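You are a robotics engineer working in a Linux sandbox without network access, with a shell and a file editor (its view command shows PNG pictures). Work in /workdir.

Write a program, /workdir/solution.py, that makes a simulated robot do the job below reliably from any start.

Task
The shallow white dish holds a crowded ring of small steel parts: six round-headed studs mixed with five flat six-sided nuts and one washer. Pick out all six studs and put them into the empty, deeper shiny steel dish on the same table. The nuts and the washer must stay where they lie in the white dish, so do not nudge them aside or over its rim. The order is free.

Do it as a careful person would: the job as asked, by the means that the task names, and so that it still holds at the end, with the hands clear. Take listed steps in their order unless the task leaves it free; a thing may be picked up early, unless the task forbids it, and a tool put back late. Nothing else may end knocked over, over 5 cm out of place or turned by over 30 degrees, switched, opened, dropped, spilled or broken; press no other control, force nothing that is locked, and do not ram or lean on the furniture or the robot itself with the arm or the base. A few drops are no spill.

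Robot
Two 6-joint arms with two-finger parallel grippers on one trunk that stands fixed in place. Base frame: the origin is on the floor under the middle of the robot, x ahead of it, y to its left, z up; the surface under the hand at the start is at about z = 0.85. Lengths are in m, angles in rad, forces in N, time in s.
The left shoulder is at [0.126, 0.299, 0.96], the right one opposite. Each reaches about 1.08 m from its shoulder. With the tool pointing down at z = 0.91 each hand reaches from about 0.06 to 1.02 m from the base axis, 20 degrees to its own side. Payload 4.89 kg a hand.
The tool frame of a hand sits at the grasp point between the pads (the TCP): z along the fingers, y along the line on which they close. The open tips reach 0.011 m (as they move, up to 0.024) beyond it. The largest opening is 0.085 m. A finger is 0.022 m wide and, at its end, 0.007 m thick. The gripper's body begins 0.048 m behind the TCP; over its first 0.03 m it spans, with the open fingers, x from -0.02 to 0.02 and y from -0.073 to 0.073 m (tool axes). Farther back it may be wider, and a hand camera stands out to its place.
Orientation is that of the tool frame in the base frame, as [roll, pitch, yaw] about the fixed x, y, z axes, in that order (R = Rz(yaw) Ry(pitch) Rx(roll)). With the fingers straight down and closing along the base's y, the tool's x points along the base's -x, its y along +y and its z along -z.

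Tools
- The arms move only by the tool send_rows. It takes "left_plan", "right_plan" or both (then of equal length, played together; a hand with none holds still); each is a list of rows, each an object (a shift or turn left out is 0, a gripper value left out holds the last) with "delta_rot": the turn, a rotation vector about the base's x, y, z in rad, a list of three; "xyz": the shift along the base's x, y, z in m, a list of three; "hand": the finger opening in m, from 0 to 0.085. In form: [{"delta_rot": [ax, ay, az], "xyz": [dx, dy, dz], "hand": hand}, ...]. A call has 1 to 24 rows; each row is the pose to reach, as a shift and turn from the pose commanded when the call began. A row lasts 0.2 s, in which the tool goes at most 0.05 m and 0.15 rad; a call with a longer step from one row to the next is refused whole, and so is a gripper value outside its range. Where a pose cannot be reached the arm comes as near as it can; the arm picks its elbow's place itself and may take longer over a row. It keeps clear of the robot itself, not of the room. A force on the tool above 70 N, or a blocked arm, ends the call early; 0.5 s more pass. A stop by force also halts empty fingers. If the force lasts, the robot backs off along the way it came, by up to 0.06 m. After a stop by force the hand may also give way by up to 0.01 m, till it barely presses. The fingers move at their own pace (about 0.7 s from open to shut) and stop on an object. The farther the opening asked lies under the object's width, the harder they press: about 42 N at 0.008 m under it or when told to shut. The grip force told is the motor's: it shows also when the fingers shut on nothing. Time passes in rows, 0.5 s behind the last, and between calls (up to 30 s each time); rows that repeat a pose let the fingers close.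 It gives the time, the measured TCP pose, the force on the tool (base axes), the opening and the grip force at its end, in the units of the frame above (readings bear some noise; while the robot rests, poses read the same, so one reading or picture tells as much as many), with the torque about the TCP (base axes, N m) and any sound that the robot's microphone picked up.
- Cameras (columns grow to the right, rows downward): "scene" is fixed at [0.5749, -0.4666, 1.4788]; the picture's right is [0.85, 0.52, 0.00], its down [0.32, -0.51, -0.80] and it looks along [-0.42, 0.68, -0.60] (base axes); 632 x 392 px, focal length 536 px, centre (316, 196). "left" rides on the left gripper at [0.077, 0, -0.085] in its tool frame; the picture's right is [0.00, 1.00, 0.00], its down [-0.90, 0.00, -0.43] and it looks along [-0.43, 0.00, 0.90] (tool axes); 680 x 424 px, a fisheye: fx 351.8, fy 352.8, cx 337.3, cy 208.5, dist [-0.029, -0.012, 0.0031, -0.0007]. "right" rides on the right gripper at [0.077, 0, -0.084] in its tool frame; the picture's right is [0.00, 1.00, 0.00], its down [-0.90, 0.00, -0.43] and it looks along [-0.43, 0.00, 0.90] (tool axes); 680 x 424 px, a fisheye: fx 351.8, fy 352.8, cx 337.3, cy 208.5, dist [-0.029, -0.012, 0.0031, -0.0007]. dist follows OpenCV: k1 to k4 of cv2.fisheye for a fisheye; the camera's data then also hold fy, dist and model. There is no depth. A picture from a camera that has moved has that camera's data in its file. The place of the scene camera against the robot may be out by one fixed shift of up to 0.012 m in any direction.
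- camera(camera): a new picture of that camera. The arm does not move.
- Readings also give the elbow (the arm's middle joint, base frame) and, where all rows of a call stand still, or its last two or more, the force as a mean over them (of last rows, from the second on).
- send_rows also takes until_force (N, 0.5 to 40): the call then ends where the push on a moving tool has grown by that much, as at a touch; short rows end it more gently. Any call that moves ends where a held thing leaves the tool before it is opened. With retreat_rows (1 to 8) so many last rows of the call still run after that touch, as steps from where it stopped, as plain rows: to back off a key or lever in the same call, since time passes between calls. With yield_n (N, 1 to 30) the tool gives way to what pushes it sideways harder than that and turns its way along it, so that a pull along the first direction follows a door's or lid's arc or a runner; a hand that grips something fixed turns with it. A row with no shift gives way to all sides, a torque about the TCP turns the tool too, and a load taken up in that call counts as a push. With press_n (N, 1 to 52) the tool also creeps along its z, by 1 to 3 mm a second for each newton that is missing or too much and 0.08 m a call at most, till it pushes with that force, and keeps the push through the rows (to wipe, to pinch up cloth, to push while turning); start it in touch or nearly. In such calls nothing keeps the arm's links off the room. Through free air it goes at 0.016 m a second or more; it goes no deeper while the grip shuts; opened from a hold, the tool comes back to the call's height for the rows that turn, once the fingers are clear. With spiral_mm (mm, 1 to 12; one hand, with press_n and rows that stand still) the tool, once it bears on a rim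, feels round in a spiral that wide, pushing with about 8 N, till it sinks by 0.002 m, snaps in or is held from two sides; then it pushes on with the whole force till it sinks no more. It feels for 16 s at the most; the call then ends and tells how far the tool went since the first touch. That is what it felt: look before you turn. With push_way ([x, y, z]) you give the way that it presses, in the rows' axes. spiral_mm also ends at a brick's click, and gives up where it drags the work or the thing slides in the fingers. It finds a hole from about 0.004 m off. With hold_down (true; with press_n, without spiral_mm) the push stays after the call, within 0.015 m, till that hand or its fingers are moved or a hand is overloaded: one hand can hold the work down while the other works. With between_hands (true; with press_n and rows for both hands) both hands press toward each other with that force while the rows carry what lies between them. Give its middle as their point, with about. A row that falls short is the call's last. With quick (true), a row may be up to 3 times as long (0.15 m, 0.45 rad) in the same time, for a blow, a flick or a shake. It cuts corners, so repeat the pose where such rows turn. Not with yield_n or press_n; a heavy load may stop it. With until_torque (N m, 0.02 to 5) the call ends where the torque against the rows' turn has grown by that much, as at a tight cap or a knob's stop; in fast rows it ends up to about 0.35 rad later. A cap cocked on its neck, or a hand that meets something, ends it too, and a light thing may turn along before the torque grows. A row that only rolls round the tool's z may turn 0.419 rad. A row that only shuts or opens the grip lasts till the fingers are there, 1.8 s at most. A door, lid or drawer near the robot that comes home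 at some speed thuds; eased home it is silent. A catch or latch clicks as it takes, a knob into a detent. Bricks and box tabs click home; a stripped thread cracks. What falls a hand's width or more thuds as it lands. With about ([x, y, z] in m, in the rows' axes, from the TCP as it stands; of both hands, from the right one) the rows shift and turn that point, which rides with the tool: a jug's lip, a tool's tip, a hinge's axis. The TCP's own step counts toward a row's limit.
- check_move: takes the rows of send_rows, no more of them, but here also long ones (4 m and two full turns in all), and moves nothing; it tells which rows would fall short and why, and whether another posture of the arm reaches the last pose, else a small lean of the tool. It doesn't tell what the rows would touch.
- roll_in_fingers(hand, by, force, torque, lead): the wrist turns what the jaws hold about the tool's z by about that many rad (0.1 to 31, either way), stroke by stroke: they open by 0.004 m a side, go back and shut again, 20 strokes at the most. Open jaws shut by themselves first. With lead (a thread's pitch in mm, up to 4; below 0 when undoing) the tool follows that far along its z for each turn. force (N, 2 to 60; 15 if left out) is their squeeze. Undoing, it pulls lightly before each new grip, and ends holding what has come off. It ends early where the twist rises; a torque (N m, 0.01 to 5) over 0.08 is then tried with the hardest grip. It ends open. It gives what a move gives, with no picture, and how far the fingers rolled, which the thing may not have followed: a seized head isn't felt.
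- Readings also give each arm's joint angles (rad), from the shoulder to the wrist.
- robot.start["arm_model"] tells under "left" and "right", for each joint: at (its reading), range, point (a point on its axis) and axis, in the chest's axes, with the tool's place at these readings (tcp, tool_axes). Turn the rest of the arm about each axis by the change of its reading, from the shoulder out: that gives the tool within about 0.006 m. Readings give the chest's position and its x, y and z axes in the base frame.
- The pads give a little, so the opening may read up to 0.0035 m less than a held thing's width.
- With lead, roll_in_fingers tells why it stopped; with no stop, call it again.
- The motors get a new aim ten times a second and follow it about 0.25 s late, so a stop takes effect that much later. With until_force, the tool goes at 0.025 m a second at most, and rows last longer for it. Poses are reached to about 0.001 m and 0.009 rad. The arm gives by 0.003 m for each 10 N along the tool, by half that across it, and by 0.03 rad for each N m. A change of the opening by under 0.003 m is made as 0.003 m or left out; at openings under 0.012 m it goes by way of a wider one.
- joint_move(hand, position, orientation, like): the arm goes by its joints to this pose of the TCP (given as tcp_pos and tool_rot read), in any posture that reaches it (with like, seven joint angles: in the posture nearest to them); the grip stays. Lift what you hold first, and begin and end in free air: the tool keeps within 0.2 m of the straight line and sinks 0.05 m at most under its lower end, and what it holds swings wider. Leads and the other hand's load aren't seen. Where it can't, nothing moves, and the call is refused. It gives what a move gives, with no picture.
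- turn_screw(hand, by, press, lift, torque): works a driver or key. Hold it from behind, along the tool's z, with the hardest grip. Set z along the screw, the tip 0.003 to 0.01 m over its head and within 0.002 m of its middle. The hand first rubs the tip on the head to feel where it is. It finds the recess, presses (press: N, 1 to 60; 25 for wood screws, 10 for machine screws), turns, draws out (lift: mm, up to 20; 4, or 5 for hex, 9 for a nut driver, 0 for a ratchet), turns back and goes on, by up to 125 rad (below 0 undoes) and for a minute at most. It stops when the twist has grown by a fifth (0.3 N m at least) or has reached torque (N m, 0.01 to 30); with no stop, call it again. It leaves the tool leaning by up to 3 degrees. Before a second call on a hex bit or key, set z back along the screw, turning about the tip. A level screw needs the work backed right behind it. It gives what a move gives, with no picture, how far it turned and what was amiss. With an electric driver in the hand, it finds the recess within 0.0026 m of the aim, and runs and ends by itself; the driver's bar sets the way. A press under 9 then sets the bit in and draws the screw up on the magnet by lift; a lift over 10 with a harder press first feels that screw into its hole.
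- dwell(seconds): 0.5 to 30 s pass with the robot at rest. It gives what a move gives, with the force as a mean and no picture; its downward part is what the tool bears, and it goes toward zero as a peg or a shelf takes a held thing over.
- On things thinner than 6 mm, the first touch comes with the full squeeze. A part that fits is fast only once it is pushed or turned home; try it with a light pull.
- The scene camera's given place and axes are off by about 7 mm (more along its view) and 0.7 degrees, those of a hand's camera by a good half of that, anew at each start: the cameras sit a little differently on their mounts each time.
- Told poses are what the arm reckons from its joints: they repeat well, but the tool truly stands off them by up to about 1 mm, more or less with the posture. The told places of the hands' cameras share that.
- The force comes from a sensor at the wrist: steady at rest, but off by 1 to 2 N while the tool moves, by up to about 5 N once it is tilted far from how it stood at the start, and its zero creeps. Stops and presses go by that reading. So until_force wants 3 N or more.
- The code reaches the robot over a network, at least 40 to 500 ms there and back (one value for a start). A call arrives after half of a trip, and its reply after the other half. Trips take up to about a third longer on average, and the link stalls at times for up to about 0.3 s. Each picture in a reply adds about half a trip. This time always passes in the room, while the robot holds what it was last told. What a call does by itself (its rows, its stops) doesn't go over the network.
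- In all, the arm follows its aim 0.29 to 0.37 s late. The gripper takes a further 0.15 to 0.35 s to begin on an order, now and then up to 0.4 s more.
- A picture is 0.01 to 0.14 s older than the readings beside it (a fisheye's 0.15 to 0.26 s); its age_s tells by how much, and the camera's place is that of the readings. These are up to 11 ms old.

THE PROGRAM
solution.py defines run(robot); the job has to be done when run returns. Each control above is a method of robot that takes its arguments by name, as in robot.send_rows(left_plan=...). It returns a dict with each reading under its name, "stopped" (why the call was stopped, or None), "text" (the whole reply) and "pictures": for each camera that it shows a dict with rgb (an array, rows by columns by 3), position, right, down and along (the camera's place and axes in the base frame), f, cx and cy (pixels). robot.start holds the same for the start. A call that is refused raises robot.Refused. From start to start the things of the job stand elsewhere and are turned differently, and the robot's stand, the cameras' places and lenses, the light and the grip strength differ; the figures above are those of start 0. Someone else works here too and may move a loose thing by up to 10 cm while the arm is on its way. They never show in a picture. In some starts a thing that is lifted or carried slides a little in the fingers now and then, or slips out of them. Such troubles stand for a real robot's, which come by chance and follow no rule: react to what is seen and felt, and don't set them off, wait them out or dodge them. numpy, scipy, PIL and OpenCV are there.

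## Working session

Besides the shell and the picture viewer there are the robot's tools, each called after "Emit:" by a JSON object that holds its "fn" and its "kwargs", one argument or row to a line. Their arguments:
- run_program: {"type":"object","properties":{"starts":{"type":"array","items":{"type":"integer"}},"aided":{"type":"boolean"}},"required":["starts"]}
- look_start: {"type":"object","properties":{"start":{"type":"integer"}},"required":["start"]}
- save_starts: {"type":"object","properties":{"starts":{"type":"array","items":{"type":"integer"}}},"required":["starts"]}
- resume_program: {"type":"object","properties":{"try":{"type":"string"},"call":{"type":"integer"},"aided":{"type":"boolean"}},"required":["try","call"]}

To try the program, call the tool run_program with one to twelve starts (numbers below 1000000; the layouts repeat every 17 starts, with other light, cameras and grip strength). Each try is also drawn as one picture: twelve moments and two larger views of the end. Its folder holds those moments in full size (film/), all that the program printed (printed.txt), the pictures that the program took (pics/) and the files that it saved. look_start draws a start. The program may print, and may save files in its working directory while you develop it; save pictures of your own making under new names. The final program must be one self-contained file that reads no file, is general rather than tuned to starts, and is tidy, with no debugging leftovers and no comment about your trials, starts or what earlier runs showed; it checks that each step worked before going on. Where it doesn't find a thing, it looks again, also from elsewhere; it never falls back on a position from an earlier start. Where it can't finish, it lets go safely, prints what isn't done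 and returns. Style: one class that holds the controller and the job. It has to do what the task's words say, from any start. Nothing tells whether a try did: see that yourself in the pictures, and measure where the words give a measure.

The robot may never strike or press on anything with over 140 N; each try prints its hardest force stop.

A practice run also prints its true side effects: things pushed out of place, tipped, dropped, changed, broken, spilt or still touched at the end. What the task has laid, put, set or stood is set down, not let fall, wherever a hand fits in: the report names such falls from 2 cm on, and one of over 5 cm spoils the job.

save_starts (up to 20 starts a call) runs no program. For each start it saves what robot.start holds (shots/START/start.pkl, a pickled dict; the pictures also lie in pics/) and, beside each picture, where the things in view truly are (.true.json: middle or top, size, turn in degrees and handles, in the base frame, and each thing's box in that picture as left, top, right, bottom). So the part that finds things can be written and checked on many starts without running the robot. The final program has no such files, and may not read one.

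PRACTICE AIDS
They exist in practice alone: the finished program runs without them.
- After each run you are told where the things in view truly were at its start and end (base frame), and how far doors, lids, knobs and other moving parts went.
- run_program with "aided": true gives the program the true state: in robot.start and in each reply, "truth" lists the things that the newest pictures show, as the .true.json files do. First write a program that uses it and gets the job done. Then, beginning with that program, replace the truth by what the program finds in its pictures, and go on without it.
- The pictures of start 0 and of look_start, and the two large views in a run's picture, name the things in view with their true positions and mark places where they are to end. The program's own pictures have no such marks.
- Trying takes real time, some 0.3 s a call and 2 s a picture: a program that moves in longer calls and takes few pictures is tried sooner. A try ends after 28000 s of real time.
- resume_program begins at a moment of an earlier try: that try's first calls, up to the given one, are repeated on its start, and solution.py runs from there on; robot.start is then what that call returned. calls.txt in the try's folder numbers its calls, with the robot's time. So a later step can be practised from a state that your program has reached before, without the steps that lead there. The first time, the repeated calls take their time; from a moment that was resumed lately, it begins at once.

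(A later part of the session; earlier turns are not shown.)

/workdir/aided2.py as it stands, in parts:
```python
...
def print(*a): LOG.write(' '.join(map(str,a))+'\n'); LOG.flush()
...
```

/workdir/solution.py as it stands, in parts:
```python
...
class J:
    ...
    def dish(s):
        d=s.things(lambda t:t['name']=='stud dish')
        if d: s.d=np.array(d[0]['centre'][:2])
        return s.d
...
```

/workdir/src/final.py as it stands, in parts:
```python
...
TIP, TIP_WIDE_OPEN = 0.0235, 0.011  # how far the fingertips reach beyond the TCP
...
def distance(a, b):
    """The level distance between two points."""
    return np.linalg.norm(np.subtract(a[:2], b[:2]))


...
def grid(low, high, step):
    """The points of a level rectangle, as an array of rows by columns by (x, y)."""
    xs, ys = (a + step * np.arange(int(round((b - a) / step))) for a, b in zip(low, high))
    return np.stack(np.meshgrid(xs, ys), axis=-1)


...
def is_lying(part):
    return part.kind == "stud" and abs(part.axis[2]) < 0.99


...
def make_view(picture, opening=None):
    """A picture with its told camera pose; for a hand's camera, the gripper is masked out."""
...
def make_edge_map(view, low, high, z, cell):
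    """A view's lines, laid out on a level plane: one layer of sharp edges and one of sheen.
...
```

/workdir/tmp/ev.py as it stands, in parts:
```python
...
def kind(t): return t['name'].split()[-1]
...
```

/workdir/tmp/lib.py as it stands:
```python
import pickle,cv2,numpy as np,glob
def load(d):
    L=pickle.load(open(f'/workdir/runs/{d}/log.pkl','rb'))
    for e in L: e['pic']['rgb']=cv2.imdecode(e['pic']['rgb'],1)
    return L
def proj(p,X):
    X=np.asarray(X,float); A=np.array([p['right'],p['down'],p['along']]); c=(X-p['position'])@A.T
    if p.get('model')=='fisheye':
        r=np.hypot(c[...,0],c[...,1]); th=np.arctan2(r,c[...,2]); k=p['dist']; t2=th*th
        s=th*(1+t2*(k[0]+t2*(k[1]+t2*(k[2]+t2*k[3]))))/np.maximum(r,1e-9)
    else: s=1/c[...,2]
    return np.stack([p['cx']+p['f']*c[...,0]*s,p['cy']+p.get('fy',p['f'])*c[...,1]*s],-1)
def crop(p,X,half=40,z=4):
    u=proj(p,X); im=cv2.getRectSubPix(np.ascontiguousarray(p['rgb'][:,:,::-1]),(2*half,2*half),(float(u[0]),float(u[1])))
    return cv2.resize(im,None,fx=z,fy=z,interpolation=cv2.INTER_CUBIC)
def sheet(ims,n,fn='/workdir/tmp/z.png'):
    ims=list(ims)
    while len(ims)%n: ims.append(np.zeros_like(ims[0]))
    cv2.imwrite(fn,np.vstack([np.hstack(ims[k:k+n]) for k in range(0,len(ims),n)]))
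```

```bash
    tensor = np.dstack([dx * dx - dy * dy, 2 * dx * dy]) * seen[..., None]
    edges = tensor / (blur(energy, 2.0) + noise)[..., None]
    sheen = blur(tensor, 1.0) / (blur(energy, 1.0) + noise + 0.0004)[..., None]
    layers = np.array([edges - blur(edges, 3.0), sheen])
    layers = ((layers[..., 0] + 1j * layers[..., 1]) * seen).astype(np.complex64)
    return EdgeMap(view.eye, np.array(low), z, cell, layers, seen)


def cells(edge_map, points):
    """The rows and the columns in which base-frame points appear in a map."""
    rays = points - edge_map.eye
    hits = edge_map.eye + rays * (edge_map.z - edge_map.eye[2]) / rays[:, 2:]
    return ((hits[:, :2] - edge_map.low) / edge_map.cell).T[::-1]


def erase(edge_map, points):
    """Take the lines through these points out of a map."""
    rest = np.ones(edge_map.seen.shape, np.uint8)
    for row, column in np.rint(cells(edge_map, points)).T:
        cv2.circle(rest, (int(column), int(row)), 4, 0, -1)
    edge_map.layers[:] *= rest


# Finding the dishes

def rim_scores(view, dish, low, high, cell):
    """The edge strength along a dish's rim, for each place in a grid."""
    radius = dish.rim_radius / cell
    margin = int(radius) + 10
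    edges = make_edge_map(view, low - margin * cell, high + margin * cell, dish.rim_z, cell).layers[0]
    x, y = np.meshgrid(*[np.arange(-int(radius) - 3, int(radius) + 4)] * 2)
    ring = np.exp(-0.5 * ((np.hypot(x, y) - radius) / 0.7) ** 2)
    kernel = (ring / ring.sum() * np.exp(2j * np.arctan2(y, x))).astype(np.complex64)
    scores = sum(cv2.filter2D(take(edges).copy(), -1, take(kernel).copy(), borderType=cv2.BORDER_CONSTANT)
                 for take in (np.real, np.imag))
    return scores[margin:-margin, margin:-margin]


def find_rim(views, dish, low, high, cell):
    """The best place for a dish within a rectangle, and its score summed over the views.

    The views may disagree by as much as uncalibrated cameras do.
    """
    scores = np.array([rim_scores(view, dish, low, high, cell) for view in views])
    nearby = np.ones((int(0.03 / cell) | 1,) * 2, np.uint8)
    support = sum(cv2.dilate(score, nearby) for score in scores)
    row, column = np.unravel_index((support + scores.max(axis=0)).argmax(), support.shape)
    return low + cell * np.array([column, row]), float(support[row, column])


def rim_rays(view, dish, xy, band):
    """Rays, in the camera's axes, to a bright rim's outer edge."""
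    outward = circle(1.0, 0.0, 180)[0]
    radii = dish.rim_radius + np.arange(-band, band, 0.0002)
    points = np.array([*xy, dish.rim_z]) + outward[:, None] * radii[:, None]
    grey, in_sight = sample(view, points)
    edge = (grey[:, :-4] - grey[:, 4:]).argmax(axis=1) + 2
    return (points[np.arange(len(points)), edge][in_sight.all(axis=1)] - view.eye) @ view.axes.T


def fit_mount(views, dish, near):
    """Fit a hand camera's mount and a dish's place to its rim, seen from several sides.

    Returns both, and the rim's median misfit in the worst view.
    """
    places = [find_rim([view], dish, near - 0.12, near + 0.12, 0.002)[0] for view in views]
    state = np.r_[np.zeros(6), np.median(places, axis=0)]

    def rim_errors(trial):
        for view, rays in zip(views, edges):
            view = remounted(view, trial[:6])
            rays = rays @ view.axes
            hits = view.eye[:2] + rays[:, :2] * (dish.rim_z - view.eye[2]) / rays[:, 2:]
            yield np.linalg.norm(hits - trial[6:], axis=1) - dish.rim_radius

    def misfits(trial):
        return np.r_[np.concatenate(list(rim_errors(trial))) / 0.0005, trial[:3] / 0.002, trial[3:6] / 0.003]

    for band in (0.007, 0.003):
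        edges = [rim_rays(remounted(view, state[:6]), dish, xy, band) for view, xy in zip(views, places)]
        state = least_squares(misfits, state, loss="soft_l1", x_scale=0.001).x
        places = [state[6:]] * len(views)
    misfit = max(np.median(np.abs(errors)) if len(errors) else np.inf for errors in rim_errors(state))
    return state[:6], state[6:], misfit


# Finding the parts

def part_maps(views, xy, reach, floor_z):
    """Fine edge maps of the square round xy, at about the height of the small parts."""
    return [make_edge_map(view, xy - reach - 0.05, xy + reach + 0.05, floor_z + 0.01, 0.0005) for view in views]


def trace(edge_map, part):
    """Where a part's lines fall in a map, as (layer, row, column), and their weighted directions."""
    offsets, tangents, layer = outline(part, edge_map.eye)
    rays = part.point + offsets - edge_map.eye
    flat = tangents - rays * tangents[:, 2:] / rays[:, 2:]
    along = flat[:, 0] + 1j * flat[:, 1]
    length = np.minimum(np.abs(along), 1.0)
    return (np.vstack([layer, cells(edge_map, part.point + offsets)]),
            -np.exp(-2j * np.angle(along)) * length / length.sum())


def match(maps, part):
    """The mean strength of the lines where a part would show them."""
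    strength = share = 0.0
    for edge_map in maps:
        where, directions = trace(edge_map, part)
        strength += (map_coordinates(edge_map.layers, where, order=1) @ directions).real
        share += map_coordinates(edge_map.seen, where[1:], order=1) @ np.abs(directions)
    return float(strength / max(share, 0.8 * min(len(maps), 2)))


def match_tile(maps, part, size):
    """The same for a square of shifts round the part's place, by whole cells."""
    strength = share = 0.0
    for edge_map in maps:
        where, directions = trace(edge_map, part)
        layer, row, column = np.rint(where).astype(int)
        row, column = (np.clip(a - size // 2, 0, b - size) for a, b in zip((row, column), edge_map.seen.shape))
        lines = sliding_window_view(edge_map.layers, (size, size), axis=(1, 2))[layer, row, column]
        seen = sliding_window_view(edge_map.seen, (size, size))[row, column]
        strength += np.einsum("i,ijk", directions.astype(np.complex64), lines).real
        share += np.einsum("i,ijk", np.abs(directions).astype(np.float32), seen)
    return strength / np.maximum(share, 0.8 * min(len(maps), 2))


def fit_part(maps, part):
    """Shift a part, and turn and tip a lying stud, until it fits the pictures best."""
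    yaw, pitch = np.arctan2(part.axis[1], part.axis[0]), np.arcsin(part.axis[2])
    count = 2 if not is_lying(part) else 3 if len(maps) == 1 else 5

    def moved(step):
        x, y, turn, z, tip = np.r_[step, np.zeros(5 - count)]
        axis = heading(yaw + 0.1 * turn, pitch + 0.1 * tip) if is_lying(part) else part.axis
        return Part(part.kind, part.point + 0.001 * np.array([x, y, z]), axis)

    simplex = np.vstack([np.zeros(count), 0.6 * np.eye(count)])
    best = minimize(lambda step: 0.004 * np.sum(step[3:] ** 2) - match(maps, moved(step)), simplex[0],
                    method="Nelder-Mead", options={"initial_simplex": simplex, "xatol": 0.15, "fatol": 0.005})
    return moved(best.x)._replace(score=-best.fun)


def rough_matches(maps, xy, reach, poses, least):
    """Every pose and place within reach of xy at which the match has a peak."""
    size, cell = 60, maps[0].cell
    tile = size * cell
    span = np.ceil(2 * reach / tile) * tile
    shifts = grid([-tile / 2] * 2, [tile / 2] * 2, cell)
    for middle in grid(xy - (span - tile) / 2, xy + (span + tile) / 2, tile).reshape(-1, 2):
        inside = np.linalg.norm(middle + shifts - xy, axis=-1) <= reach
        for kind, z, axis in poses if inside.any() else []:
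            scores = match_tile(maps, Part(kind, np.array([*middle, z]), axis), size) * inside
            peaks = (scores >= least) & (scores == cv2.dilate(scores, np.ones((9, 9), np.uint8)))
            for shift, score in zip(shifts[peaks], scores[peaks]):
                yield Part(kind, np.array([*(middle + shift), z]), axis, float(score))


def find_parts(maps, xy, reach, poses, least):
    """The parts within reach of xy, the clearest first. Each one uses up its lines in the maps."""
    rough = 0.85 * least
    queue = [(-part.score, number, part) for number, part in enumerate(rough_matches(maps, xy, reach, poses, rough))]
    heapq.heapify(queue)
    parts = []
    while queue:
        _, number, candidate = heapq.heappop(queue)
        score = match(maps, candidate)
        if score < rough:
            continue
        if queue and score < -queue[0][0]:
            heapq.heappush(queue, (-score, number, candidate))
            continue
        part = fit_part(maps, candidate)
        if part.score >= least:
            parts.append(part)
            for edge_map in maps:
                erase(edge_map, part.point + outline(part, edge_map.eye)[0])
    return sorted(parts, key=lambda part: -part.score)


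# Room for the fingers

def clearance(centres, yaw, half_size, tip_z, obstacles):
    """For each centre, how far the box round both fingers keeps from the discs that reach up to it."""
    discs = obstacles[obstacles[:, 3] > tip_z - 0.0015]
    flare = 0.5 * np.maximum(discs[:, 3] - tip_z - 0.012, 0.0)  # the fingers thicken upward
    beyond = np.abs((discs[:, :2] - centres[:, None]) @ finger_axes(yaw).T) - half_size - np.outer(flare, [0, 1])
    apart = np.linalg.norm(np.maximum(beyond, 0.0), axis=-1) + np.minimum(beyond.max(axis=-1), 0.0)
    return (apart - discs[:, 2]).min(axis=1, initial=1.0)


def tip_levels(stud, floor_z):
    """Heights of the fingertips that suit a stud, each with a cost: deep grips hold best."""
    over_floor, over_washer, over_nuts = floor_z + np.array([0.0032, 0.0047, 0.0105])
    if not is_lying(stud):
        return [(over_washer, 0.0), (over_nuts, 0.002)] if stud.axis[2] > 0 else [(over_nuts, 0.0)]
    if stud.point[2] > over_nuts + 0.002:
        return [(over_washer, 0.0), (over_nuts, 0.001)]
    return [(over_floor, 0.0), (over_washer, 0.001)]


def grasps(stud, floor_z, obstacles):
    """Ways to grip a stud. The merit is the room for the fingers, less costs for a poorer hold."""
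    own = footprint(stud)
    obstacles = obstacles[np.linalg.norm(obstacles[:, :2] - stud.point[:2], axis=1) < 0.08]
    shifts = np.linspace(-0.008, 0.008, 17)
    for yaw in np.radians(range(-90, 90, 5)):
        along, closing = finger_axes(yaw)
        endwise = abs(closing @ unit(stud.axis[:2])) if is_lying(stud) else 0.0
        if 0.3 < endwise < 0.98:
            continue
        skew_cost = 0.003 * endwise if endwise < 0.5 else 0.0025 + 0.05 * (1 - endwise)
        shift_costs = 0.2 * np.abs(shifts + 0.004 * along @ stud.axis[:2])
        across = own[:, :2] @ closing
        low, high = (across - own[:, 2]).min(), (across + own[:, 2]).max()
        centres = np.outer(stud.point[:2] @ along + shifts, along) + (low + high) / 2 * closing
        for (tip_z, level_cost), gap in itertools.product(tip_levels(stud, floor_z), (0.0015, 0.0025, 0.004, 0.007)):
            opening = high - low + 2 * gap
            room = clearance(centres, yaw, [FINGER_WIDTH / 2, opening / 2 + FINGER_THICKNESS], tip_z, obstacles)
            costs = (skew_cost + shift_costs + level_cost) * np.clip(room / 0.004, 0.2, 1.0)
            merits = np.minimum(room, gap) + 0.1 * np.minimum(room, 0.01) - costs
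            best = merits.argmax()
            yield Grasp(merits[best], stud, floor_z, np.array([*centres[best], tip_z + TIP]), yaw, high - low, opening)


def free_spot(grasp, xy, obstacles):
    """The TCP's point and yaw for standing a held stud in the steel dish, filling its far side first."""
    own = footprint(grasp.stud)
    along = np.abs((own[:, :2] - grasp.point[:2]) @ finger_axes(grasp.yaw)[0]) + own[:, 2]
    half_size = [max(FINGER_WIDTH / 2, along.max()), (grasp.width + RELEASE) / 2 + FINGER_THICKNESS]
    z = grasp.point[2] - grasp.floor_z + STEEL.floor_z
    centres = grid(xy - 0.036, xy + 0.039, 0.003).reshape(-1, 2)
    centres = centres[np.linalg.norm(centres - xy, axis=1) < 0.038]
    yaws = np.radians([0, 45, -45, 90])
    room = np.array([clearance(centres, yaw, half_size, z - TIP, obstacles) for yaw in yaws])
    merits = np.minimum(room, 0.008) + 0.02 * centres[:, 0] - 0.0003 * np.abs(yaws)[:, None]
    turn, place = np.unravel_index(merits.argmax(), merits.shape)
    return np.array([*centres[place], z]), yaws[turn]


class StudSorter:
    """Drives the robot through the job."""

    def __init__(self, robot):
        self.robot = robot
        self.reading = robot.start
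        self.aims = {hand: self.measured_pose(hand) for hand in SIDES}
        self.hand = None  # the one that works
        self.mount = np.zeros(6)  # the correction of its camera
        self.places = {}  # dish: where its middle was last seen
        self.stored = []  # the studs last seen in the steel dish
        self.lifted = 0
        self.held = None  # the grasp, while a stud is in the fingers
        self.let_go_at = None
        self.failed = []  # the grasps that came to nothing

    # The job

    def run(self):
        try:
            self.find_dishes()
            self.choose_hand()
            self.calibrate()
            self.move_studs()
        except (RuntimeError, self.robot.Refused) as trouble:
            print(f"Stopped early: {trouble}")
        try:
            self.withdraw()
        except (RuntimeError, self.robot.Refused) as trouble:
            print(f"The hand could not withdraw: {trouble}")
        if self.missing:
            print(f"Not done: {self.missing} of the {STUDS} studs not seen in the steel dish.")
        else:
            print(f"All {STUDS} studs are in the steel dish.")

    @property
    def missing(self):
        return STUDS - len(self.stored)

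    def move_studs(self):
        for _ in range(MAX_PICKS):
            grasp = self.next_grasp()
            if grasp is None:
                return
            if self.pick(grasp):
                self.deliver()
                self.count_stored()
            else:
                self.failed.append(grasp)
        raise RuntimeError("too many picks came to nothing")

    def next_grasp(self):
        """Look for a stud that is still to be moved: in the white dish, then on the table."""
        for stations in (FIRST_LOOK, SECOND_LOOK):
            grasp = self.best_grasp(self.look_into(WHITE, stations), WHITE.floor_z)
            if grasp or not self.missing:
                return grasp
        self.count_stored()
        for xy in self.table_patches() if self.missing else []:
            grasp = self.best_grasp(self.look_at_table(xy), TABLE_Z)
            if grasp:
                return grasp
        return None

    def best_grasp(self, parts, floor_z):
        """The safest grasp on any of the studs among these parts; None if there is none."""
        studs = [part for part in parts if part.kind == "stud"]
        studs = [stud for rank, stud in enumerate(studs) if rank < self.missing or stud.score >= CLEAR]
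        others = [part for part in parts if part.kind != "stud"]
        walls = [wall(dish, xy) for dish, xy in self.places.items()]
        ranked = []
        for stud in studs:
            failed = self.failures(stud)
            if len(failed) >= MAX_TRIES_PER_STUD * min(stud.score / CLEAR, 1.0) ** 2:
                continue
            obstacles = np.vstack(walls + [footprint(part) for part in studs + others if part is not stud])
            for grasp in grasps(stud, floor_z, obstacles):
                repeats = sum(abs(np.sin(grasp.yaw - old.yaw)) < 0.1 for old in failed)
                if grasp.merit > -0.003:
                    ranked.append((grasp.merit + 0.01 * stud.score - 0.003 * len(failed) - 0.001 * repeats, grasp))
        return max(ranked, key=lambda entry: entry[0])[1] if ranked else None

    def failures(self, stud):
        return [grasp for grasp in self.failed if distance(grasp.stud.point, stud.point) < 0.004]

    def pick(self, grasp):
        """Check that the stud is still there, and close the fingers on it. True if they hold it."""
        above = [*grasp.point[:2], HOVER_Z]
        self.grip(grasp.opening)
        if not self.move(above, grasp.yaw):
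            return False
        stud = fit_part(part_maps([self.look()], grasp.stud.point[:2], 0.0, grasp.floor_z), grasp.stud)
        in_place = stud.score >= LIKELY and distance(stud.point, grasp.stud.point) < 0.0025
        if not in_place and not self.failures(grasp.stud):
            return False
        if self.move(grasp.point, feel=True):
            self.grip(0.0)
            if EMPTY < self.opening < grasp.width + 0.002:
                self.held = grasp
                self.lifted += 1
                return True
            self.grip(grasp.opening)
        self.rise(HOVER_Z)
        return False

    def deliver(self):
        """Carry the held stud low over the rim and set it down in the steel dish, unless it slips out."""
        grasp = self.held
        height = grasp.point[2] - grasp.floor_z + CARRY_Z
        if not (self.carry([*grasp.point[:2], height]) and self.carry([*self.places[STEEL], height], 0.0)):
            return
        self.track(STEEL, self.look())
        obstacles = [wall(STEEL, self.places[STEEL])] + [footprint(stud) for stud in self.stored]
        for tries_left in (2, 1, 0):
            point, yaw = free_spot(grasp, self.places[STEEL], np.vstack(obstacles))
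            if not self.carry([*point[:2], height], yaw):
                return
            self.move(point - 0.004 * UP, feel=True)
            if self.position[2] < point[2] + 0.012 or not tries_left:
                break
            obstacles.append([[*point[:2], 0.015, STEEL.floor_z + 0.02]])
            self.rise(height)
        self.release()

    def carry(self, point, yaw=None):
        """Move with a stud in the fingers. False if it was lost on the way."""
        for _ in range(3):
            arrived = self.move(point, yaw)
            if self.opening < EMPTY:
                self.release()
                return False
            if arrived:
                return True
        raise RuntimeError("the way with the stud is blocked or out of reach")

    def release(self):
        self.let_go_at = self.position[:2]
        self.grip(self.held.width + RELEASE)
        self.held = None
        self.rise(HOVER_Z)

    def count_stored(self):
        """Count the studs in the steel dish, and look again if there are fewer than were lifted."""
        expected = min(self.lifted, STUDS)
        self.stored = self.look_into(STEEL, FIRST_LOOK)[:expected]
        if len(self.stored) < expected:
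            self.stored = max(self.stored, self.look_into(STEEL, SECOND_LOOK)[:expected], key=len)

    def withdraw(self):
        """Put back a stud that is still held, and take the hand clear."""
        if self.held:
            self.rise(HOVER_Z + 0.006)
            self.move([*self.held.point[:2], self.position[2]], self.held.yaw)
            self.move(self.held.point, feel=True)
            self.release()
        if self.hand:
            self.rise(OVERVIEW_Z)

    # Getting ready

    def find_dishes(self):
        """Find both dishes roughly with all cameras, moving the hands to other lookouts if need be."""
        pictures = self.reading["pictures"]
        for lookout in (None, *LOOKOUTS):
            if lookout:
                for hand, side in SIDES.items():
                    self.move([lookout[0], side * lookout[1], TRAVEL_Z], hand=hand)
                pictures = {camera: self.picture(camera) for camera in ("scene", *SIDES)}
            views = [make_view(picture, self.reading.get(f"{camera}_opening")) for camera, picture in pictures.items()]
            for dish in (WHITE, STEEL):
                xy, score = find_rim(views, dish, BENCH_LOW, BENCH_HIGH, 0.002)
                if score > 0.95:
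                    self.places[dish] = xy
            if len(self.places) == 2:
                return
        raise RuntimeError("the two dishes were not found")

    def choose_hand(self):
        """Work with the hand on the dishes' side, and park the other out of its way."""
        on_the_left = self.places[WHITE][1] + self.places[STEEL][1] > -0.05
        hand, idle = ("left", "right") if on_the_left else ("right", "left")
        self.move([0.38, self.aims[idle][0][1], TRAVEL_Z], hand=idle)
        for x, y in PARKING:
            self.move([x, SIDES[idle] * y, TRAVEL_Z], hand=idle)
        self.hand = hand

    def calibrate(self):
        """Find how the hand's camera sits on its mount, from the white dish's rim."""
        for _ in range(3):
            near = self.places[WHITE]
            mount, self.places[WHITE], misfit = fit_mount(self.survey(near, CALIBRATION_VIEWS), WHITE, near)
            if misfit < 0.0007 and distance(near, self.places[WHITE]) < 0.03:
                self.mount = mount
                return
        raise RuntimeError("the pictures of the white dish do not agree")

    # Looking

    def picture(self, camera):
        return self.robot.camera(camera=camera)["pictures"][camera]

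    def look(self):
        return remounted(make_view(self.picture(self.hand), self.opening), self.mount)

    def survey(self, xy, stations):
        """Views of one place from several sides, with the fingers out of the way."""
        if self.opening < WIDE_OPEN - 0.003:
            self.grip(WIDE_OPEN)
        views = []
        for z, yaw in stations:
            self.move(np.array([*xy, z]) + 0.01 * heading(yaw), yaw)
            views.append(self.look())
        return views

    def track(self, dish, view):
        """Find a dish anew near its last place: in this view, or else from higher up."""
        near = self.places[dish]
        for yaw in (None, 0.0, 1.2, -1.2):
            if yaw is not None:
                self.move([*near, OVERVIEW_Z], yaw)
                view = self.look()
            xy, score = find_rim([view], dish, near - 0.13, near + 0.13, 0.001)
            if score > LIKELY:
                self.places[dish] = xy
                return
        raise RuntimeError(f"the {dish.name} is no longer to be seen")

    def look_into(self, dish, stations):
        """The parts in a dish, the clearest first."""
        for _ in range(3):
            near = self.places[dish]
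            views = self.survey(near, stations)
            self.track(dish, views[-1])
            if distance(near, self.places[dish]) < 0.02:
                break
        xy, reach = self.places[dish], dish.floor_radius - 0.003
        maps = part_maps(views, xy, reach, dish.floor_z)
        for edge_map in maps:
            erase(edge_map, circle(dish.floor_radius, dish.floor_z, 360)[0] + [*xy, 0.0])
        return find_parts(maps, xy, reach, resting_poses(dish.floor_z, dish is WHITE), FAINT)

    def look_at_table(self, xy):
        """The studs on the bare table round xy, the clearest first."""
        maps = part_maps(self.survey(xy, FIRST_LOOK), xy, 0.08, TABLE_Z)
        return [stud for stud in find_parts(maps, xy, 0.08, resting_poses(TABLE_Z, False), LIKELY)
                if np.all((BENCH_LOW < stud.point[:2]) & (stud.point[:2] < BENCH_HIGH))
                and all(distance(stud.point, place) > dish.rim_radius for dish, place in self.places.items())]

    def table_patches(self):
        """Places from which to search the table, beginning where a stud last left the fingers."""
        centre = self.places[WHITE] if self.let_go_at is None else self.let_go_at
        patches = grid(centre - 0.22, centre + 0.33, 0.11).reshape(-1, 2)
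        patches = np.unique(np.clip(patches, BENCH_LOW + 0.08, BENCH_HIGH - 0.08), axis=0)
        return sorted(patches, key=lambda xy: distance(xy, centre))

    # Moving

    def measured_pose(self, hand):
        return np.array(self.reading[f"{hand}_tcp_pos"]), Rotation.from_euler("xyz", self.reading[f"{hand}_tool_rot"])

    @property
    def position(self):
        return self.measured_pose(self.hand)[0]

    @property
    def opening(self):
        return self.reading[f"{self.hand}_opening"]

    def grip(self, opening):
        self.reading = self.robot.send_rows(**{f"{self.hand}_plan": [{"hand": float(opening)}]})

    def move(self, point, yaw=None, hand=None, feel=False):
        """Go straight to a pose; with feel, slowly and only as far as a touch. True if it was reached."""
        hand, point = hand or self.hand, np.array(point, float)
        start, turned = self.aims[hand]
        shift = point - start
        if np.linalg.norm(shift) > 0.9:
            return self.move(start + shift / 2, yaw, hand) and self.move(point, yaw, hand)
        orientation = turned if yaw is None else pointing_down(yaw)
        turn = (orientation * turned.inv()).as_rotvec()
        count = 23 if feel else int(np.ceil(max(np.linalg.norm(shift) / 0.04, np.linalg.norm(turn) / 0.14, 1)))
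        rows = [{"xyz": (share * shift).tolist(), "delta_rot": (share * turn).tolist()}
                for share in np.minimum(np.arange(1, count + 2) / count, 1.0)]
        self.reading = self.robot.send_rows(**{f"{hand}_plan": rows}, **({"until_force": TOUCH} if feel else {}))
        pose = self.measured_pose(hand)
        arrived = (not self.reading["stopped"] and np.linalg.norm(pose[0] - point) < 0.003
                   and (pose[1] * orientation.inv()).magnitude() < 0.04)
        self.aims[hand] = (point, orientation) if arrived else pose
        return arrived

    def rise(self, z):
        """Go straight up to this height, unless the hand is above it."""
        for _ in range(3):
            if self.position[2] > z - 0.003 or self.move([*self.aims[self.hand][0][:2], z]):
                return
        raise RuntimeError("the hand cannot rise")


def run(robot):
    StudSorter(robot).run()
E
cd tmp && export OMP_NUM_THREADS=1 OPENBLAS_NUM_THREADS=1 && cat > d3.py <<'E'
import sys; sys.path.insert(0,'../src')
from lib import *; from final import *; import json
print(np.round(pointing_down(0.3).as_matrix()-(Rotation.from_euler('z',0.3)*Rotation.from_matrix(np.diag([-1.,1,-1]))).as_matrix(),6))
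for k in range(17):
    st=pickle.load(open(f'../shots/{k}/start.pkl','rb'))
    fn=glob.glob(f'../shots/{k}/**/*scene.true.json',recursive=True)[0]; T=json.load(open(fn))
    T=T if isinstance(T,list) else T[[a for a in T if isinstance(T[a],list)][0]]
    c=np.mean([t['centre'][:2] for t in T if 'size' in t and t['size'][0]<0.03 and t['name'].split()[-1] in('nut','stud','washer')],0)
    d=[t['centre'][:2] for t in T if t['name']=='stud dish'][0]
    V=[make_view(p,st.get(cam+'_opening')) for cam,p in st['pictures'].items()]
    line=f'{k:2d} L{np.round(st["left_tcp_pos"],2)} R{np.round(st["right_tcp_pos"],2)}'
    for D,tr in((WHITE,c),(STEEL,d)):
        xy,s=find_rim(V,D,BENCH_LOW,BENCH_HIGH,0.002)
        sc=np.array([rim_scores(v,D,BENCH_LOW,BENCH_HIGH,0.002) for v in V]); X=grid(BENCH_LOW,BENCH_HIGH,0.002)
        sup=sum(cv2.dilate(a,np.ones((15,15),np.uint8)) for a in sc)
        line+=f' | {np.round(tr,2)} {np.round((xy-tr)*1000)} {s:.2f}/{(sup*(np.linalg.norm(X-tr,axis=-1)>0.05)).max():.2f}'
    print(line)
E
python d3.py
```

```text
[[-0.  0. -0.]
 [ 0.  0.  0.]
 [ 0.  0.  0.]]
 0 L[0.48 0.5  1.18] R[0.38 0.05 1.19] | [0.33 0.35] [-4.  2.] 2.42/0.67 | [0.34 0.03] [-3. -2.] 2.20/0.93
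 1 L[0.57 0.38 1.11] R[ 0.54 -0.14  1.11] | [0.46 0.1 ] [ 3. 12.] 2.95/0.39 | [ 0.44 -0.27] [-1. 10.] 1.53/0.79
 2 L[0.52 0.2  1.11] R[ 0.48 -0.28  1.13] | [0.42 0.05] [2. 2.] 2.13/1.33 | [ 0.45 -0.5 ] [1. 0.] 1.23/0.83
 3 L[ 0.47 -0.01  1.1 ] R[ 0.5  -0.51  1.2 ] | [ 0.38 -0.08] [ 6. -4.] 2.78/0.51 | [ 0.37 -0.45] [ 8. -4.] 1.70/0.84
 4 L[0.4  0.49 1.11] R[0.47 0.07 1.11] | [0.38 0.25] [-6. -7.] 2.37/0.51 | [0.34 0.04] [  4. -16.] 1.49/0.87
 5 L[0.4  0.47 1.18] R[0.39 0.03 1.19] | [0.38 0.26] [-2. -3.] 2.69/0.49 | [ 0.44 -0.07] [-1. -5.] 1.89/0.75
 6 L[0.45 0.33 1.16] R[ 0.39 -0.02  1.18] | [0.38 0.13] [-2. -2.] 2.89/0.51 | [ 0.43 -0.08] [-1. -3.] 2.60/0.81
 7 L[0.53 0.19 1.19] R[ 0.46 -0.32  1.2 ] | [ 0.38 -0.  ] [-6. -1.] 2.47/0.45 | [ 0.34 -0.42] [8. 9.] 1.46/0.80
 8 L[0.59 0.27 1.17] R[ 0.52 -0.21  1.21] | [0.47 0.05] [-5.  0.] 2.97/0.41 | [ 0.45 -0.47] [-9. -2.] 1.23/0.83
 9 L[0.53 0.17 1.11] R[ 0.48 -0.28  1.15] | [ 0.43 -0.01] [-4. -4.] 2.92/0.50 | [ 0.48 -0.36] [-3. -2.] 2.14/0.87
10 L[0.47 0.   1.15] R[ 0.56 -0.56  1.14] | [ 0.38 -0.1 ] [14.  4.] 2.31/0.40 | [ 0.3 -0.5] [9. 5.] 0.98/0.79
11 L[0.37 0.58 1.19] R[0.39 0.03 1.21] | [0.38 0.32] [4. 1.] 2.87/0.49 | [ 0.33 -0.2 ] [-6. -5.] 1.83/0.79
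12 L[0.47 0.46 1.13] R[ 0.47 -0.05  1.11] | [0.32 0.15] [-2.  8.] 2.39/0.58 | [ 0.38 -0.05] [-3.  9.] 1.94/0.76
13 L[0.47 0.45 1.17] R[0.47 0.02 1.13] | [0.38 0.24] [4. 1.] 3.10/0.44 | [ 0.29 -0.23] [10. -1.] 1.50/0.91
14 L[0.5  0.26 1.15] R[ 0.55 -0.09  1.12] | [0.43 0.1 ] [-4. -0.] 2.08/0.48 | [ 0.34 -0.13] [9. 2.] 1.27/0.92
15 L[0.54 0.15 1.18] R[ 0.55 -0.3   1.14] | [0.43 0.01] [ 0. -1.] 2.62/0.56 | [ 0.48 -0.27] [ 5. 10.] 2.70/0.80
16 L[0.47 0.06 1.17] R[ 0.55 -0.35  1.12] | [ 0.43 -0.04] [-2. -2.] 2.37/0.52 | [ 0.45 -0.49] [  4. -12.] 1.78/0.89
```

```bash
cd /workdir/tmp && export OMP_NUM_THREADS=1 OPENBLAS_NUM_THREADS=1 && cat > d3.py <<'E'
import sys; sys.path.insert(0,'../src')
from lib import *; from final import *; import json
np.set_printoptions(precision=2,suppress=True,linewidth=170)
res={}
for k in range(17):
    st=pickle.load(open(f'../shots/{k}/start.pkl','rb'))
    fn=glob.glob(f'../shots/{k}/**/*scene.true.json',recursive=True)[0]; T=json.load(open(fn))
    T=T if isinstance(T,list) else T[[a for a in T if isinstance(T[a],list)][0]]
    c=np.mean([t['centre'][:2] for t in T if 'size' in t and t['size'][0]<0.03 and t['name'].split()[-1] in('nut','stud','washer')],0)
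    d=[t['centre'][:2] for t in T if t['name']=='stud dish'][0]
    V=[make_view(p,st.get(cam+'_opening')) for cam,p in st['pictures'].items()]
    for D,tr in((WHITE,c),(STEEL,d)):
      for cell in (0.002,0.003):
        sc=np.array([[rim_scores(v,D._replace(rim_radius=D.rim_radius*f),BENCH_LOW,BENCH_HIGH,cell) for v in V] for f in (1,0.97,1.03)])
        X=grid(BENCH_LOW,BENCH_HIGH,cell); far=np.linalg.norm(X-tr,axis=-1)>0.05; n=int(0.03/cell)|1
        for nm,s in(('one',sc[0]),('three',sc.max(0))):
            dl=np.array([cv2.dilate(a,np.ones((n,n),np.uint8)) for a in s])
            for cm,sup in(('max',dl.max(0)),('l2',np.sqrt((dl**2).sum(0))),('sum',dl.sum(0))):
                res.setdefault((D.name,cell,nm,cm),[]).append(((sup*~far).max(),(sup*far).max()))
for k,v in res.items():
    v=np.array(v); print(k,np.sort(v[:,0])[:4],np.sort(v[:,1])[::-1][:4],np.sort(v[:,0]/v[:,1])[:3])
E
python d3.py
```

```text
('white dish', 0.002, 'one', 'max') [0.83 0.86 1.03 1.05] [1.21 0.36 0.28 0.26] [1.   3.01 3.24]
('white dish', 0.002, 'one', 'l2') [1.22 1.37 1.47 1.47] [1.22 0.4  0.35 0.35] [1.33 3.69 4.16]
('white dish', 0.002, 'one', 'sum') [2.08 2.31 2.35 2.37] [1.33 0.67 0.58 0.56] [1.77 3.61 4.1 ]
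('white dish', 0.002, 'three', 'max') [0.87 1.01 1.03 1.05] [1.21 0.36 0.31 0.28] [1.   3.16 3.29]
('white dish', 0.002, 'three', 'l2') [1.46 1.52 1.53 1.57] [1.22 0.41 0.37 0.36] [1.33 4.28 4.35]
('white dish', 0.002, 'three', 'sum') [2.37 2.51 2.53 2.55] [1.33 0.71 0.62 0.61] [1.78 4.12 4.23]
('white dish', 0.003, 'one', 'max') [0.98 1.02 1.05 1.08] [1.26 0.4  0.31 0.31] [1.   3.36 3.64]
('white dish', 0.003, 'one', 'l2') [1.46 1.51 1.57 1.6 ] [1.27 0.44 0.42 0.42] [1.36 3.47 4.12]
('white dish', 0.003, 'one', 'sum') [2.44 2.48 2.5  2.58] [1.38 0.75 0.69 0.65] [1.79 3.51 4.03]
('white dish', 0.003, 'three', 'max') [1.05 1.07 1.08 1.13] [1.26 0.4  0.34 0.33] [1.   3.36 3.57]
('white dish', 0.003, 'three', 'l2') [1.47 1.6  1.62 1.64] [1.27 0.47 0.43 0.43] [1.36 3.44 3.92]
('white dish', 0.003, 'three', 'sum') [2.46 2.59 2.62 2.75] [1.4  0.82 0.72 0.71] [1.86 3.4  3.89]
('steel dish', 0.002, 'one', 'max') [0.61 0.62 0.74 0.78] [0.73 0.56 0.55 0.49] [1.51 1.57 1.63]
('steel dish', 0.002, 'one', 'l2') [0.72 0.84 0.95 1.01] [0.74 0.63 0.62 0.56] [1.55 1.56 1.8 ]
('steel dish', 0.002, 'one', 'sum') [0.98 1.29 1.46 1.5 ] [0.93 0.92 0.91 0.89] [1.24 1.4  1.66]
('steel dish', 0.002, 'three', 'max') [0.62 0.74 0.84 0.86] [0.73 0.56 0.55 0.49] [1.51 1.63 1.85]
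('steel dish', 0.002, 'three', 'l2') [0.72 0.96 1.06 1.1 ] [0.74 0.65 0.64 0.59] [1.5  1.76 1.79]
('steel dish', 0.002, 'three', 'sum') [0.98 1.47 1.5  1.55] [0.99 0.99 0.98 0.98] [1.19 1.51 1.64]
('steel dish', 0.003, 'one', 'max') [0.71 0.8  0.81 0.84] [0.74 0.67 0.64 0.53] [1.37 1.5  1.83]
('steel dish', 0.003, 'one', 'l2') [0.79 1.03 1.03 1.05] [0.75 0.75 0.75 0.68] [1.45 1.67 1.69]
('steel dish', 0.003, 'one', 'sum') [1.05 1.55 1.57 1.6 ] [1.21 1.12 1.06 1.05] [1.12 1.33 1.47]
('steel dish', 0.003, 'three', 'max') [0.71 0.83 0.87 0.92] [0.74 0.67 0.64 0.57] [1.37 1.5  1.74]
('steel dish', 0.003, 'three', 'l2') [0.8  1.05 1.08 1.14] [0.77 0.76 0.75 0.72] [1.4  1.63 1.7 ]
('steel dish', 0.003, 'three', 'sum') [1.07 1.61 1.62 1.63] [1.23 1.19 1.17 1.13] [1.09 1.31 1.57]
```

```bash
cd /workdir && python - <<'E'
s=open('src/final.py').read()
a=s.index('def rim_scores'); b=s.index('def rim_rays')
s=s[:a]+'''def rim_scores(view, dish, low, high, cell):
    """The edge strength along a dish's rim, for each place in a grid; it may look a little off in size."""
    margin = int(1.03 * dish.rim_radius / cell) + 4
    edges = make_edge_map(view, low - margin * cell, high + margin * cell, dish.rim_z, cell).layers[0]
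    x, y = np.meshgrid(*[np.arange(-margin, margin + 1)] * 2)
    scores = []
    for scale in (0.97, 1.0, 1.03):
        ring = np.exp(-0.5 * ((np.hypot(x, y) - scale * dish.rim_radius / cell) / 0.7) ** 2)
        kernel = (ring / ring.sum() * np.exp(2j * np.arctan2(y, x))).astype(np.complex64)
        scores.append(sum(cv2.filter2D(take(edges).copy(), -1, take(kernel).copy()) for take in (np.real, np.imag)))
    return np.max(scores, axis=0)[margin:-margin, margin:-margin]


def find_rim(views, dish, low, high, cell):
    """The best place for a dish within a rectangle, and its score over views that agree roughly."""
    scores = np.array([rim_scores(view, dish, low, high, cell) for view in views])
    nearby = np.ones((int(0.03 / cell) | 1,) * 2, np.uint8)
    support = np.linalg.norm([cv2.dilate(score, nearby) for score in scores], axis=0)
    row, column = np.unravel_index((support + scores.max(axis=0)).argmax(), support.shape)
    return low + cell * np.array([column, row]), float(support[row, column])


'''+s[b:]
s=s.replace('if score > 0.95:','if score > 0.8:')
open('src/final.py','w').write(s)
E
cat > src/dev.py <<'E'


# ---- development only ----
import pickle, time
_LOG = open('dev.txt', 'w'); _REC = []
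def _say(*a): print(*a, file=_LOG, flush=True)
def _lab(p): return p.kind[0] if p.kind != 'stud' else 'L' if is_lying(p) else 'U' if p.axis[2] > 0 else 'I'
def _ps(P): return ' '.join(f'{_lab(p)}{p.score:.2f}({p.point[0]*1e3:.0f},{p.point[1]*1e3:.0f})' for p in P)
_fit = fit_part
def fit_part(maps, part):
    r = _fit(maps, part)
    if len(maps) == 1: _say('   check', _ps([r]), 'shift %.1f' % (1e3 * distance(r.point, part.point)))
    return r
_fm = fit_mount
def fit_mount(*a):
    r = _fm(*a); _say('mount', np.round(r[0] * 1e3, 1), np.round(r[1], 4), round(r[2] * 1e3, 2)); return r
_fr = find_rim
def find_rim(v, d, *a):
    r = _fr(v, d, *a); _say('   rim', d.name, np.round(r[0], 3), round(r[1], 2)); return r
class Dev(StudSorter):
    n = 0
    def picture(self, camera):
        r = self.robot.camera(camera=camera); self.n += 1; self.truth = r.get('truth'); return r['pictures'][camera]
    def survey(self, xy, stations):
        self.views = super().survey(xy, stations); return self.views
    def keep(self, tag, xy, P):
        _say(f't={self.reading["time"]:.0f} pic{self.n}', tag, _ps(P))
        _REC.append(dict(tag=tag, xy=xy, mount=self.mount, parts=[tuple(p) for p in P], truth=self.truth,
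                         pics=[dict(v.picture, rgb=cv2.imencode('.png', v.picture['rgb'])[1]) for v in self.views]))
        return P
    def look_into(self, dish, stations):
        P = super().look_into(dish, stations); return self.keep(dish.name[:5], self.places[dish], P)
    def look_at_table(self, xy): return self.keep('table', xy, super().look_at_table(xy))
    def pick(self, g):
        _say('pick', _ps([g.stud]), 'merit %.1f yaw %.0f w %.1f open %.1f tip %.1f off %.1f' % (g.merit * 1e3, np.degrees(g.yaw), g.width * 1e3, g.opening * 1e3, (g.point[2] - TIP - g.floor_z) * 1e3, 1e3 * distance(g.point, g.stud.point)))
        r = super().pick(g); _say('  ->', r, self.opening); return r
    def move(self, point, yaw=None, hand=None, feel=False):
        r = super().move(point, yaw, hand, feel); h = hand or self.hand
        if not r: _say('   !move', h, np.round(point, 4), 'at', self.reading[h + '_tcp_pos'], self.reading[h + '_wrist_force'], self.reading[h + '_opening'], str(self.reading['stopped'])[:40] if self.reading['stopped'] else self.reading['text'][-300:].replace('\n', ' '))
        return r
    def release(self):
        _say('release at', self.position, self.opening); super().release()
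def run(robot):
    try: Dev(robot).run()
    finally: pickle.dump(_REC, open('rec.pkl', 'wb'))
E
cat src/final.py src/dev.py > solution.py && python -c "import solution" && rm -f dev.txt
```

```text
(no output)
```

Emit:
{"fn": "run_program", "kwargs": {
  "starts": [1,10]
}}

```text
start 1: the program ran to its end; ended at 672 s after 241 calls; force stops 0; side effects: none; picture: runs/006_start1/film.png
truly, at the start (base frame, m): steel stud middle [0.463, 0.042, 0.864], turned -90.0 degrees; stud dish middle [0.445, -0.266, 0.871], turned 8.0 degrees; steel stud middle [0.513, 0.071, 0.864], turned -90.0 degrees; steel stud middle [0.513, 0.129, 0.864], turned -90.0 degrees; spare stud middle [0.463, 0.158, 0.864], turned -90.0 degrees; spare stud middle [0.413, 0.129, 0.864], turned -90.0 degrees; spare stud middle [0.413, 0.071, 0.864], turned -90.0 degrees; nut middle [0.492, 0.05, 0.858], turned -90.0 degrees; nut middle [0.521, 0.1, 0.858], turned -90.0 degrees; nut middle [0.492, 0.15, 0.858], turned -90.0 degrees; nut middle [0.434, 0.15, 0.858], turned -90.0 degrees; nut middle [0.405, 0.1, 0.858], turned -90.0 degrees; washer middle [0.434, 0.05, 0.855], turned -90.0 degrees; bezel ring middle [0.772, 0.262, 0.961], turned -90.0 degrees; first chain link middle [0.774, -0.065, 0.933], turned to 1.5 degrees (shut -4.0, open 46.0); second chain link middle [0.774, -0.035, 0.933], turned to -1.7 degrees (shut -4.0, open 46.0)
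truly, at the end (base frame, m): steel stud middle [0.449, -0.248, 0.87], turned -122.0 degrees; stud dish middle [0.445, -0.266, 0.871], turned 8.0 degrees; steel stud middle [0.418, -0.26, 0.874], turned -148.0 degrees; steel stud middle [0.433, -0.232, 0.874], turned -76.0 degrees; spare stud middle [0.439, -0.292, 0.874], turned -90.0 degrees; spare stud middle [0.465, -0.286, 0.874], turned -104.0 degrees; spare stud middle [0.482, -0.265, 0.874], turned -31.0 degrees; nut middle [0.492, 0.05, 0.858], turned -90.0 degrees; nut middle [0.521, 0.1, 0.858], turned -90.0 degrees; nut middle [0.492, 0.15, 0.858], turned -90.0 degrees; nut middle [0.434, 0.15, 0.858], turned -90.0 degrees; nut middle [0.405, 0.1, 0.858], turned -90.0 degrees; washer middle [0.434, 0.05, 0.855], turned -90.0 degrees; last chain link middle [0.774, -0.245, 0.861], turned to -0.0 degrees (shut -4.0, open 46.0); twelfth chain link middle [0.774, -0.215, 0.861], turned to -0.0 degrees (shut -4.0, open 46.0); eleventh chain link middle [0.774, -0.185, 0.861], turned to -0.0 degrees (shut -4.0, open 46.0)
truly, parts that move: first chain link turns from -4 (shut) to 46 (open) degrees: 1.5 at the start, 1.5 to 1.5 on the way, 1.5 at the end; second chain link turns from -4 (shut) to 46 (open) degrees: -1.7 at the start, -1.7 to -1.7 on the way, -1.7 at the end; third chain link turns from -4 (shut) to 46 (open) degrees: 44.4 at the start, 44.4 to 44.4 on the way, 44.4 at the end; fourth chain link turns from -4 (shut) to 46 (open) degrees: 45.6 at the start, 45.6 to 45.6 on the way, 45.6 at the end; fifth chain link turns from -4 (shut) to 46 (open) degrees: 45.6 at the start, 45.6 to 45.6 on the way, 45.6 at the end; last chain link turns from -4 (shut) to 46 (open) degrees: -0 at the start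, -0 to -0 on the way, -0 at the end; twelfth chain link turns from -4 (shut) to 46 (open) degrees: -0 at the start, -0 to -0 on the way, -0 at the end; eleventh chain link turns from -4 (shut) to 46 (open) degrees: -0 at the start, -0 to -0 on the way, -0 at the end
All 6 studs are in the steel dish.

start 10: the program ran to its end; ended at 519 s after 193 calls; force stops 0; side effects: none; picture: runs/006_start10/film.png
truly, at the start (base frame, m): steel stud middle [0.38, -0.154, 0.864], turned -90.0 degrees; stud dish middle [0.305, -0.503, 0.871], turned -68.0 degrees; steel stud middle [0.43, -0.125, 0.864], turned -90.0 degrees; steel stud middle [0.43, -0.067, 0.864], turned -90.0 degrees; spare stud middle [0.38, -0.038, 0.864], turned -90.0 degrees; spare stud middle [0.33, -0.067, 0.864], turned -90.0 degrees; spare stud middle [0.33, -0.125, 0.864], turned -90.0 degrees; nut middle [0.409, -0.146, 0.858], turned -90.0 degrees; nut middle [0.438, -0.096, 0.858], turned -90.0 degrees; nut middle [0.409, -0.046, 0.858], turned -90.0 degrees; nut middle [0.351, -0.046, 0.858], turned -90.0 degrees; nut middle [0.322, -0.096, 0.858], turned -90.0 degrees; washer middle [0.351, -0.146, 0.855], turned -90.0 degrees; left stake button middle [0.614, -0.74, 0.915], slid to -0.0 (shut 0.0, open 0.004); gauge button middle [0.54, -0.755, 0.915], slid to -0.0 (shut 0.0, open 0.004); clamp switch middle [0.603, -0.79, 0.922], turned to 0.0 degrees (shut 0.0, open 60.0)
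truly, at the end (base frame, m): steel stud middle [0.292, -0.524, 0.874], turned -61.0 degrees; stud dish middle [0.305, -0.503, 0.871], turned -68.0 degrees; steel stud middle [0.28, -0.487, 0.874], turned -129.0 degrees; steel stud middle [0.311, -0.501, 0.874], turned -19.0 degrees; spare stud middle [0.318, -0.528, 0.874], turned 0.0 degrees; spare stud middle [0.342, -0.503, 0.874], turned -149.0 degrees; spare stud middle [0.307, -0.479, 0.874], turned -61.0 degrees; nut middle [0.409, -0.146, 0.858], turned -90.0 degrees; nut middle [0.438, -0.096, 0.858], turned -90.0 degrees; nut middle [0.409, -0.046, 0.858], turned -90.0 degrees; nut middle [0.351, -0.046, 0.858], turned -90.0 degrees; nut middle [0.322, -0.096, 0.858], turned -90.0 degrees; washer middle [0.351, -0.146, 0.855], turned -90.0 degrees; weighing dish middle [0.38, -0.096, 0.861], turned -90.0 degrees; first chain link middle [0.774, -0.065, 0.933], turned to 1.5 degrees (shut -4.0, open 46.0); second chain link middle [0.774, -0.035, 0.933], turned to -1.7 degrees (shut -4.0, open 46.0)
truly, parts that move: left stake button slides from 0 (shut) to 4 (open) mm: -0 at the start, -0 to -0 on the way, -0 at the end; gauge button slides from 0 (shut) to 4 (open) mm: -0 at the start, -0 to -0 on the way, -0 at the end; clamp switch turns from 0 (shut) to 60 (open) degrees: 0 at the start, 0 to 0 on the way, 0 at the end; first chain link turns from -4 (shut) to 46 (open) degrees: 1.5 at the start, 1.5 to 1.5 on the way, 1.5 at the end; second chain link turns from -4 (shut) to 46 (open) degrees: -1.7 at the start, -1.7 to -1.7 on the way, -1.7 at the end; left cupboard door turns from 0 (shut) to 110 (open) degrees: 0 at the start, 0 to 0 on the way, 0 at the end; seventh chain link turns from -4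 (shut) to 46 (open) degrees: -0 at the start, -0 to -0 on the way, -0 at the end; read button slides from 0 (shut) to 4 (open) mm: -0 at the start, -0 to -0 on the way, -0 at the end
All 6 studs are in the steel dish.
```

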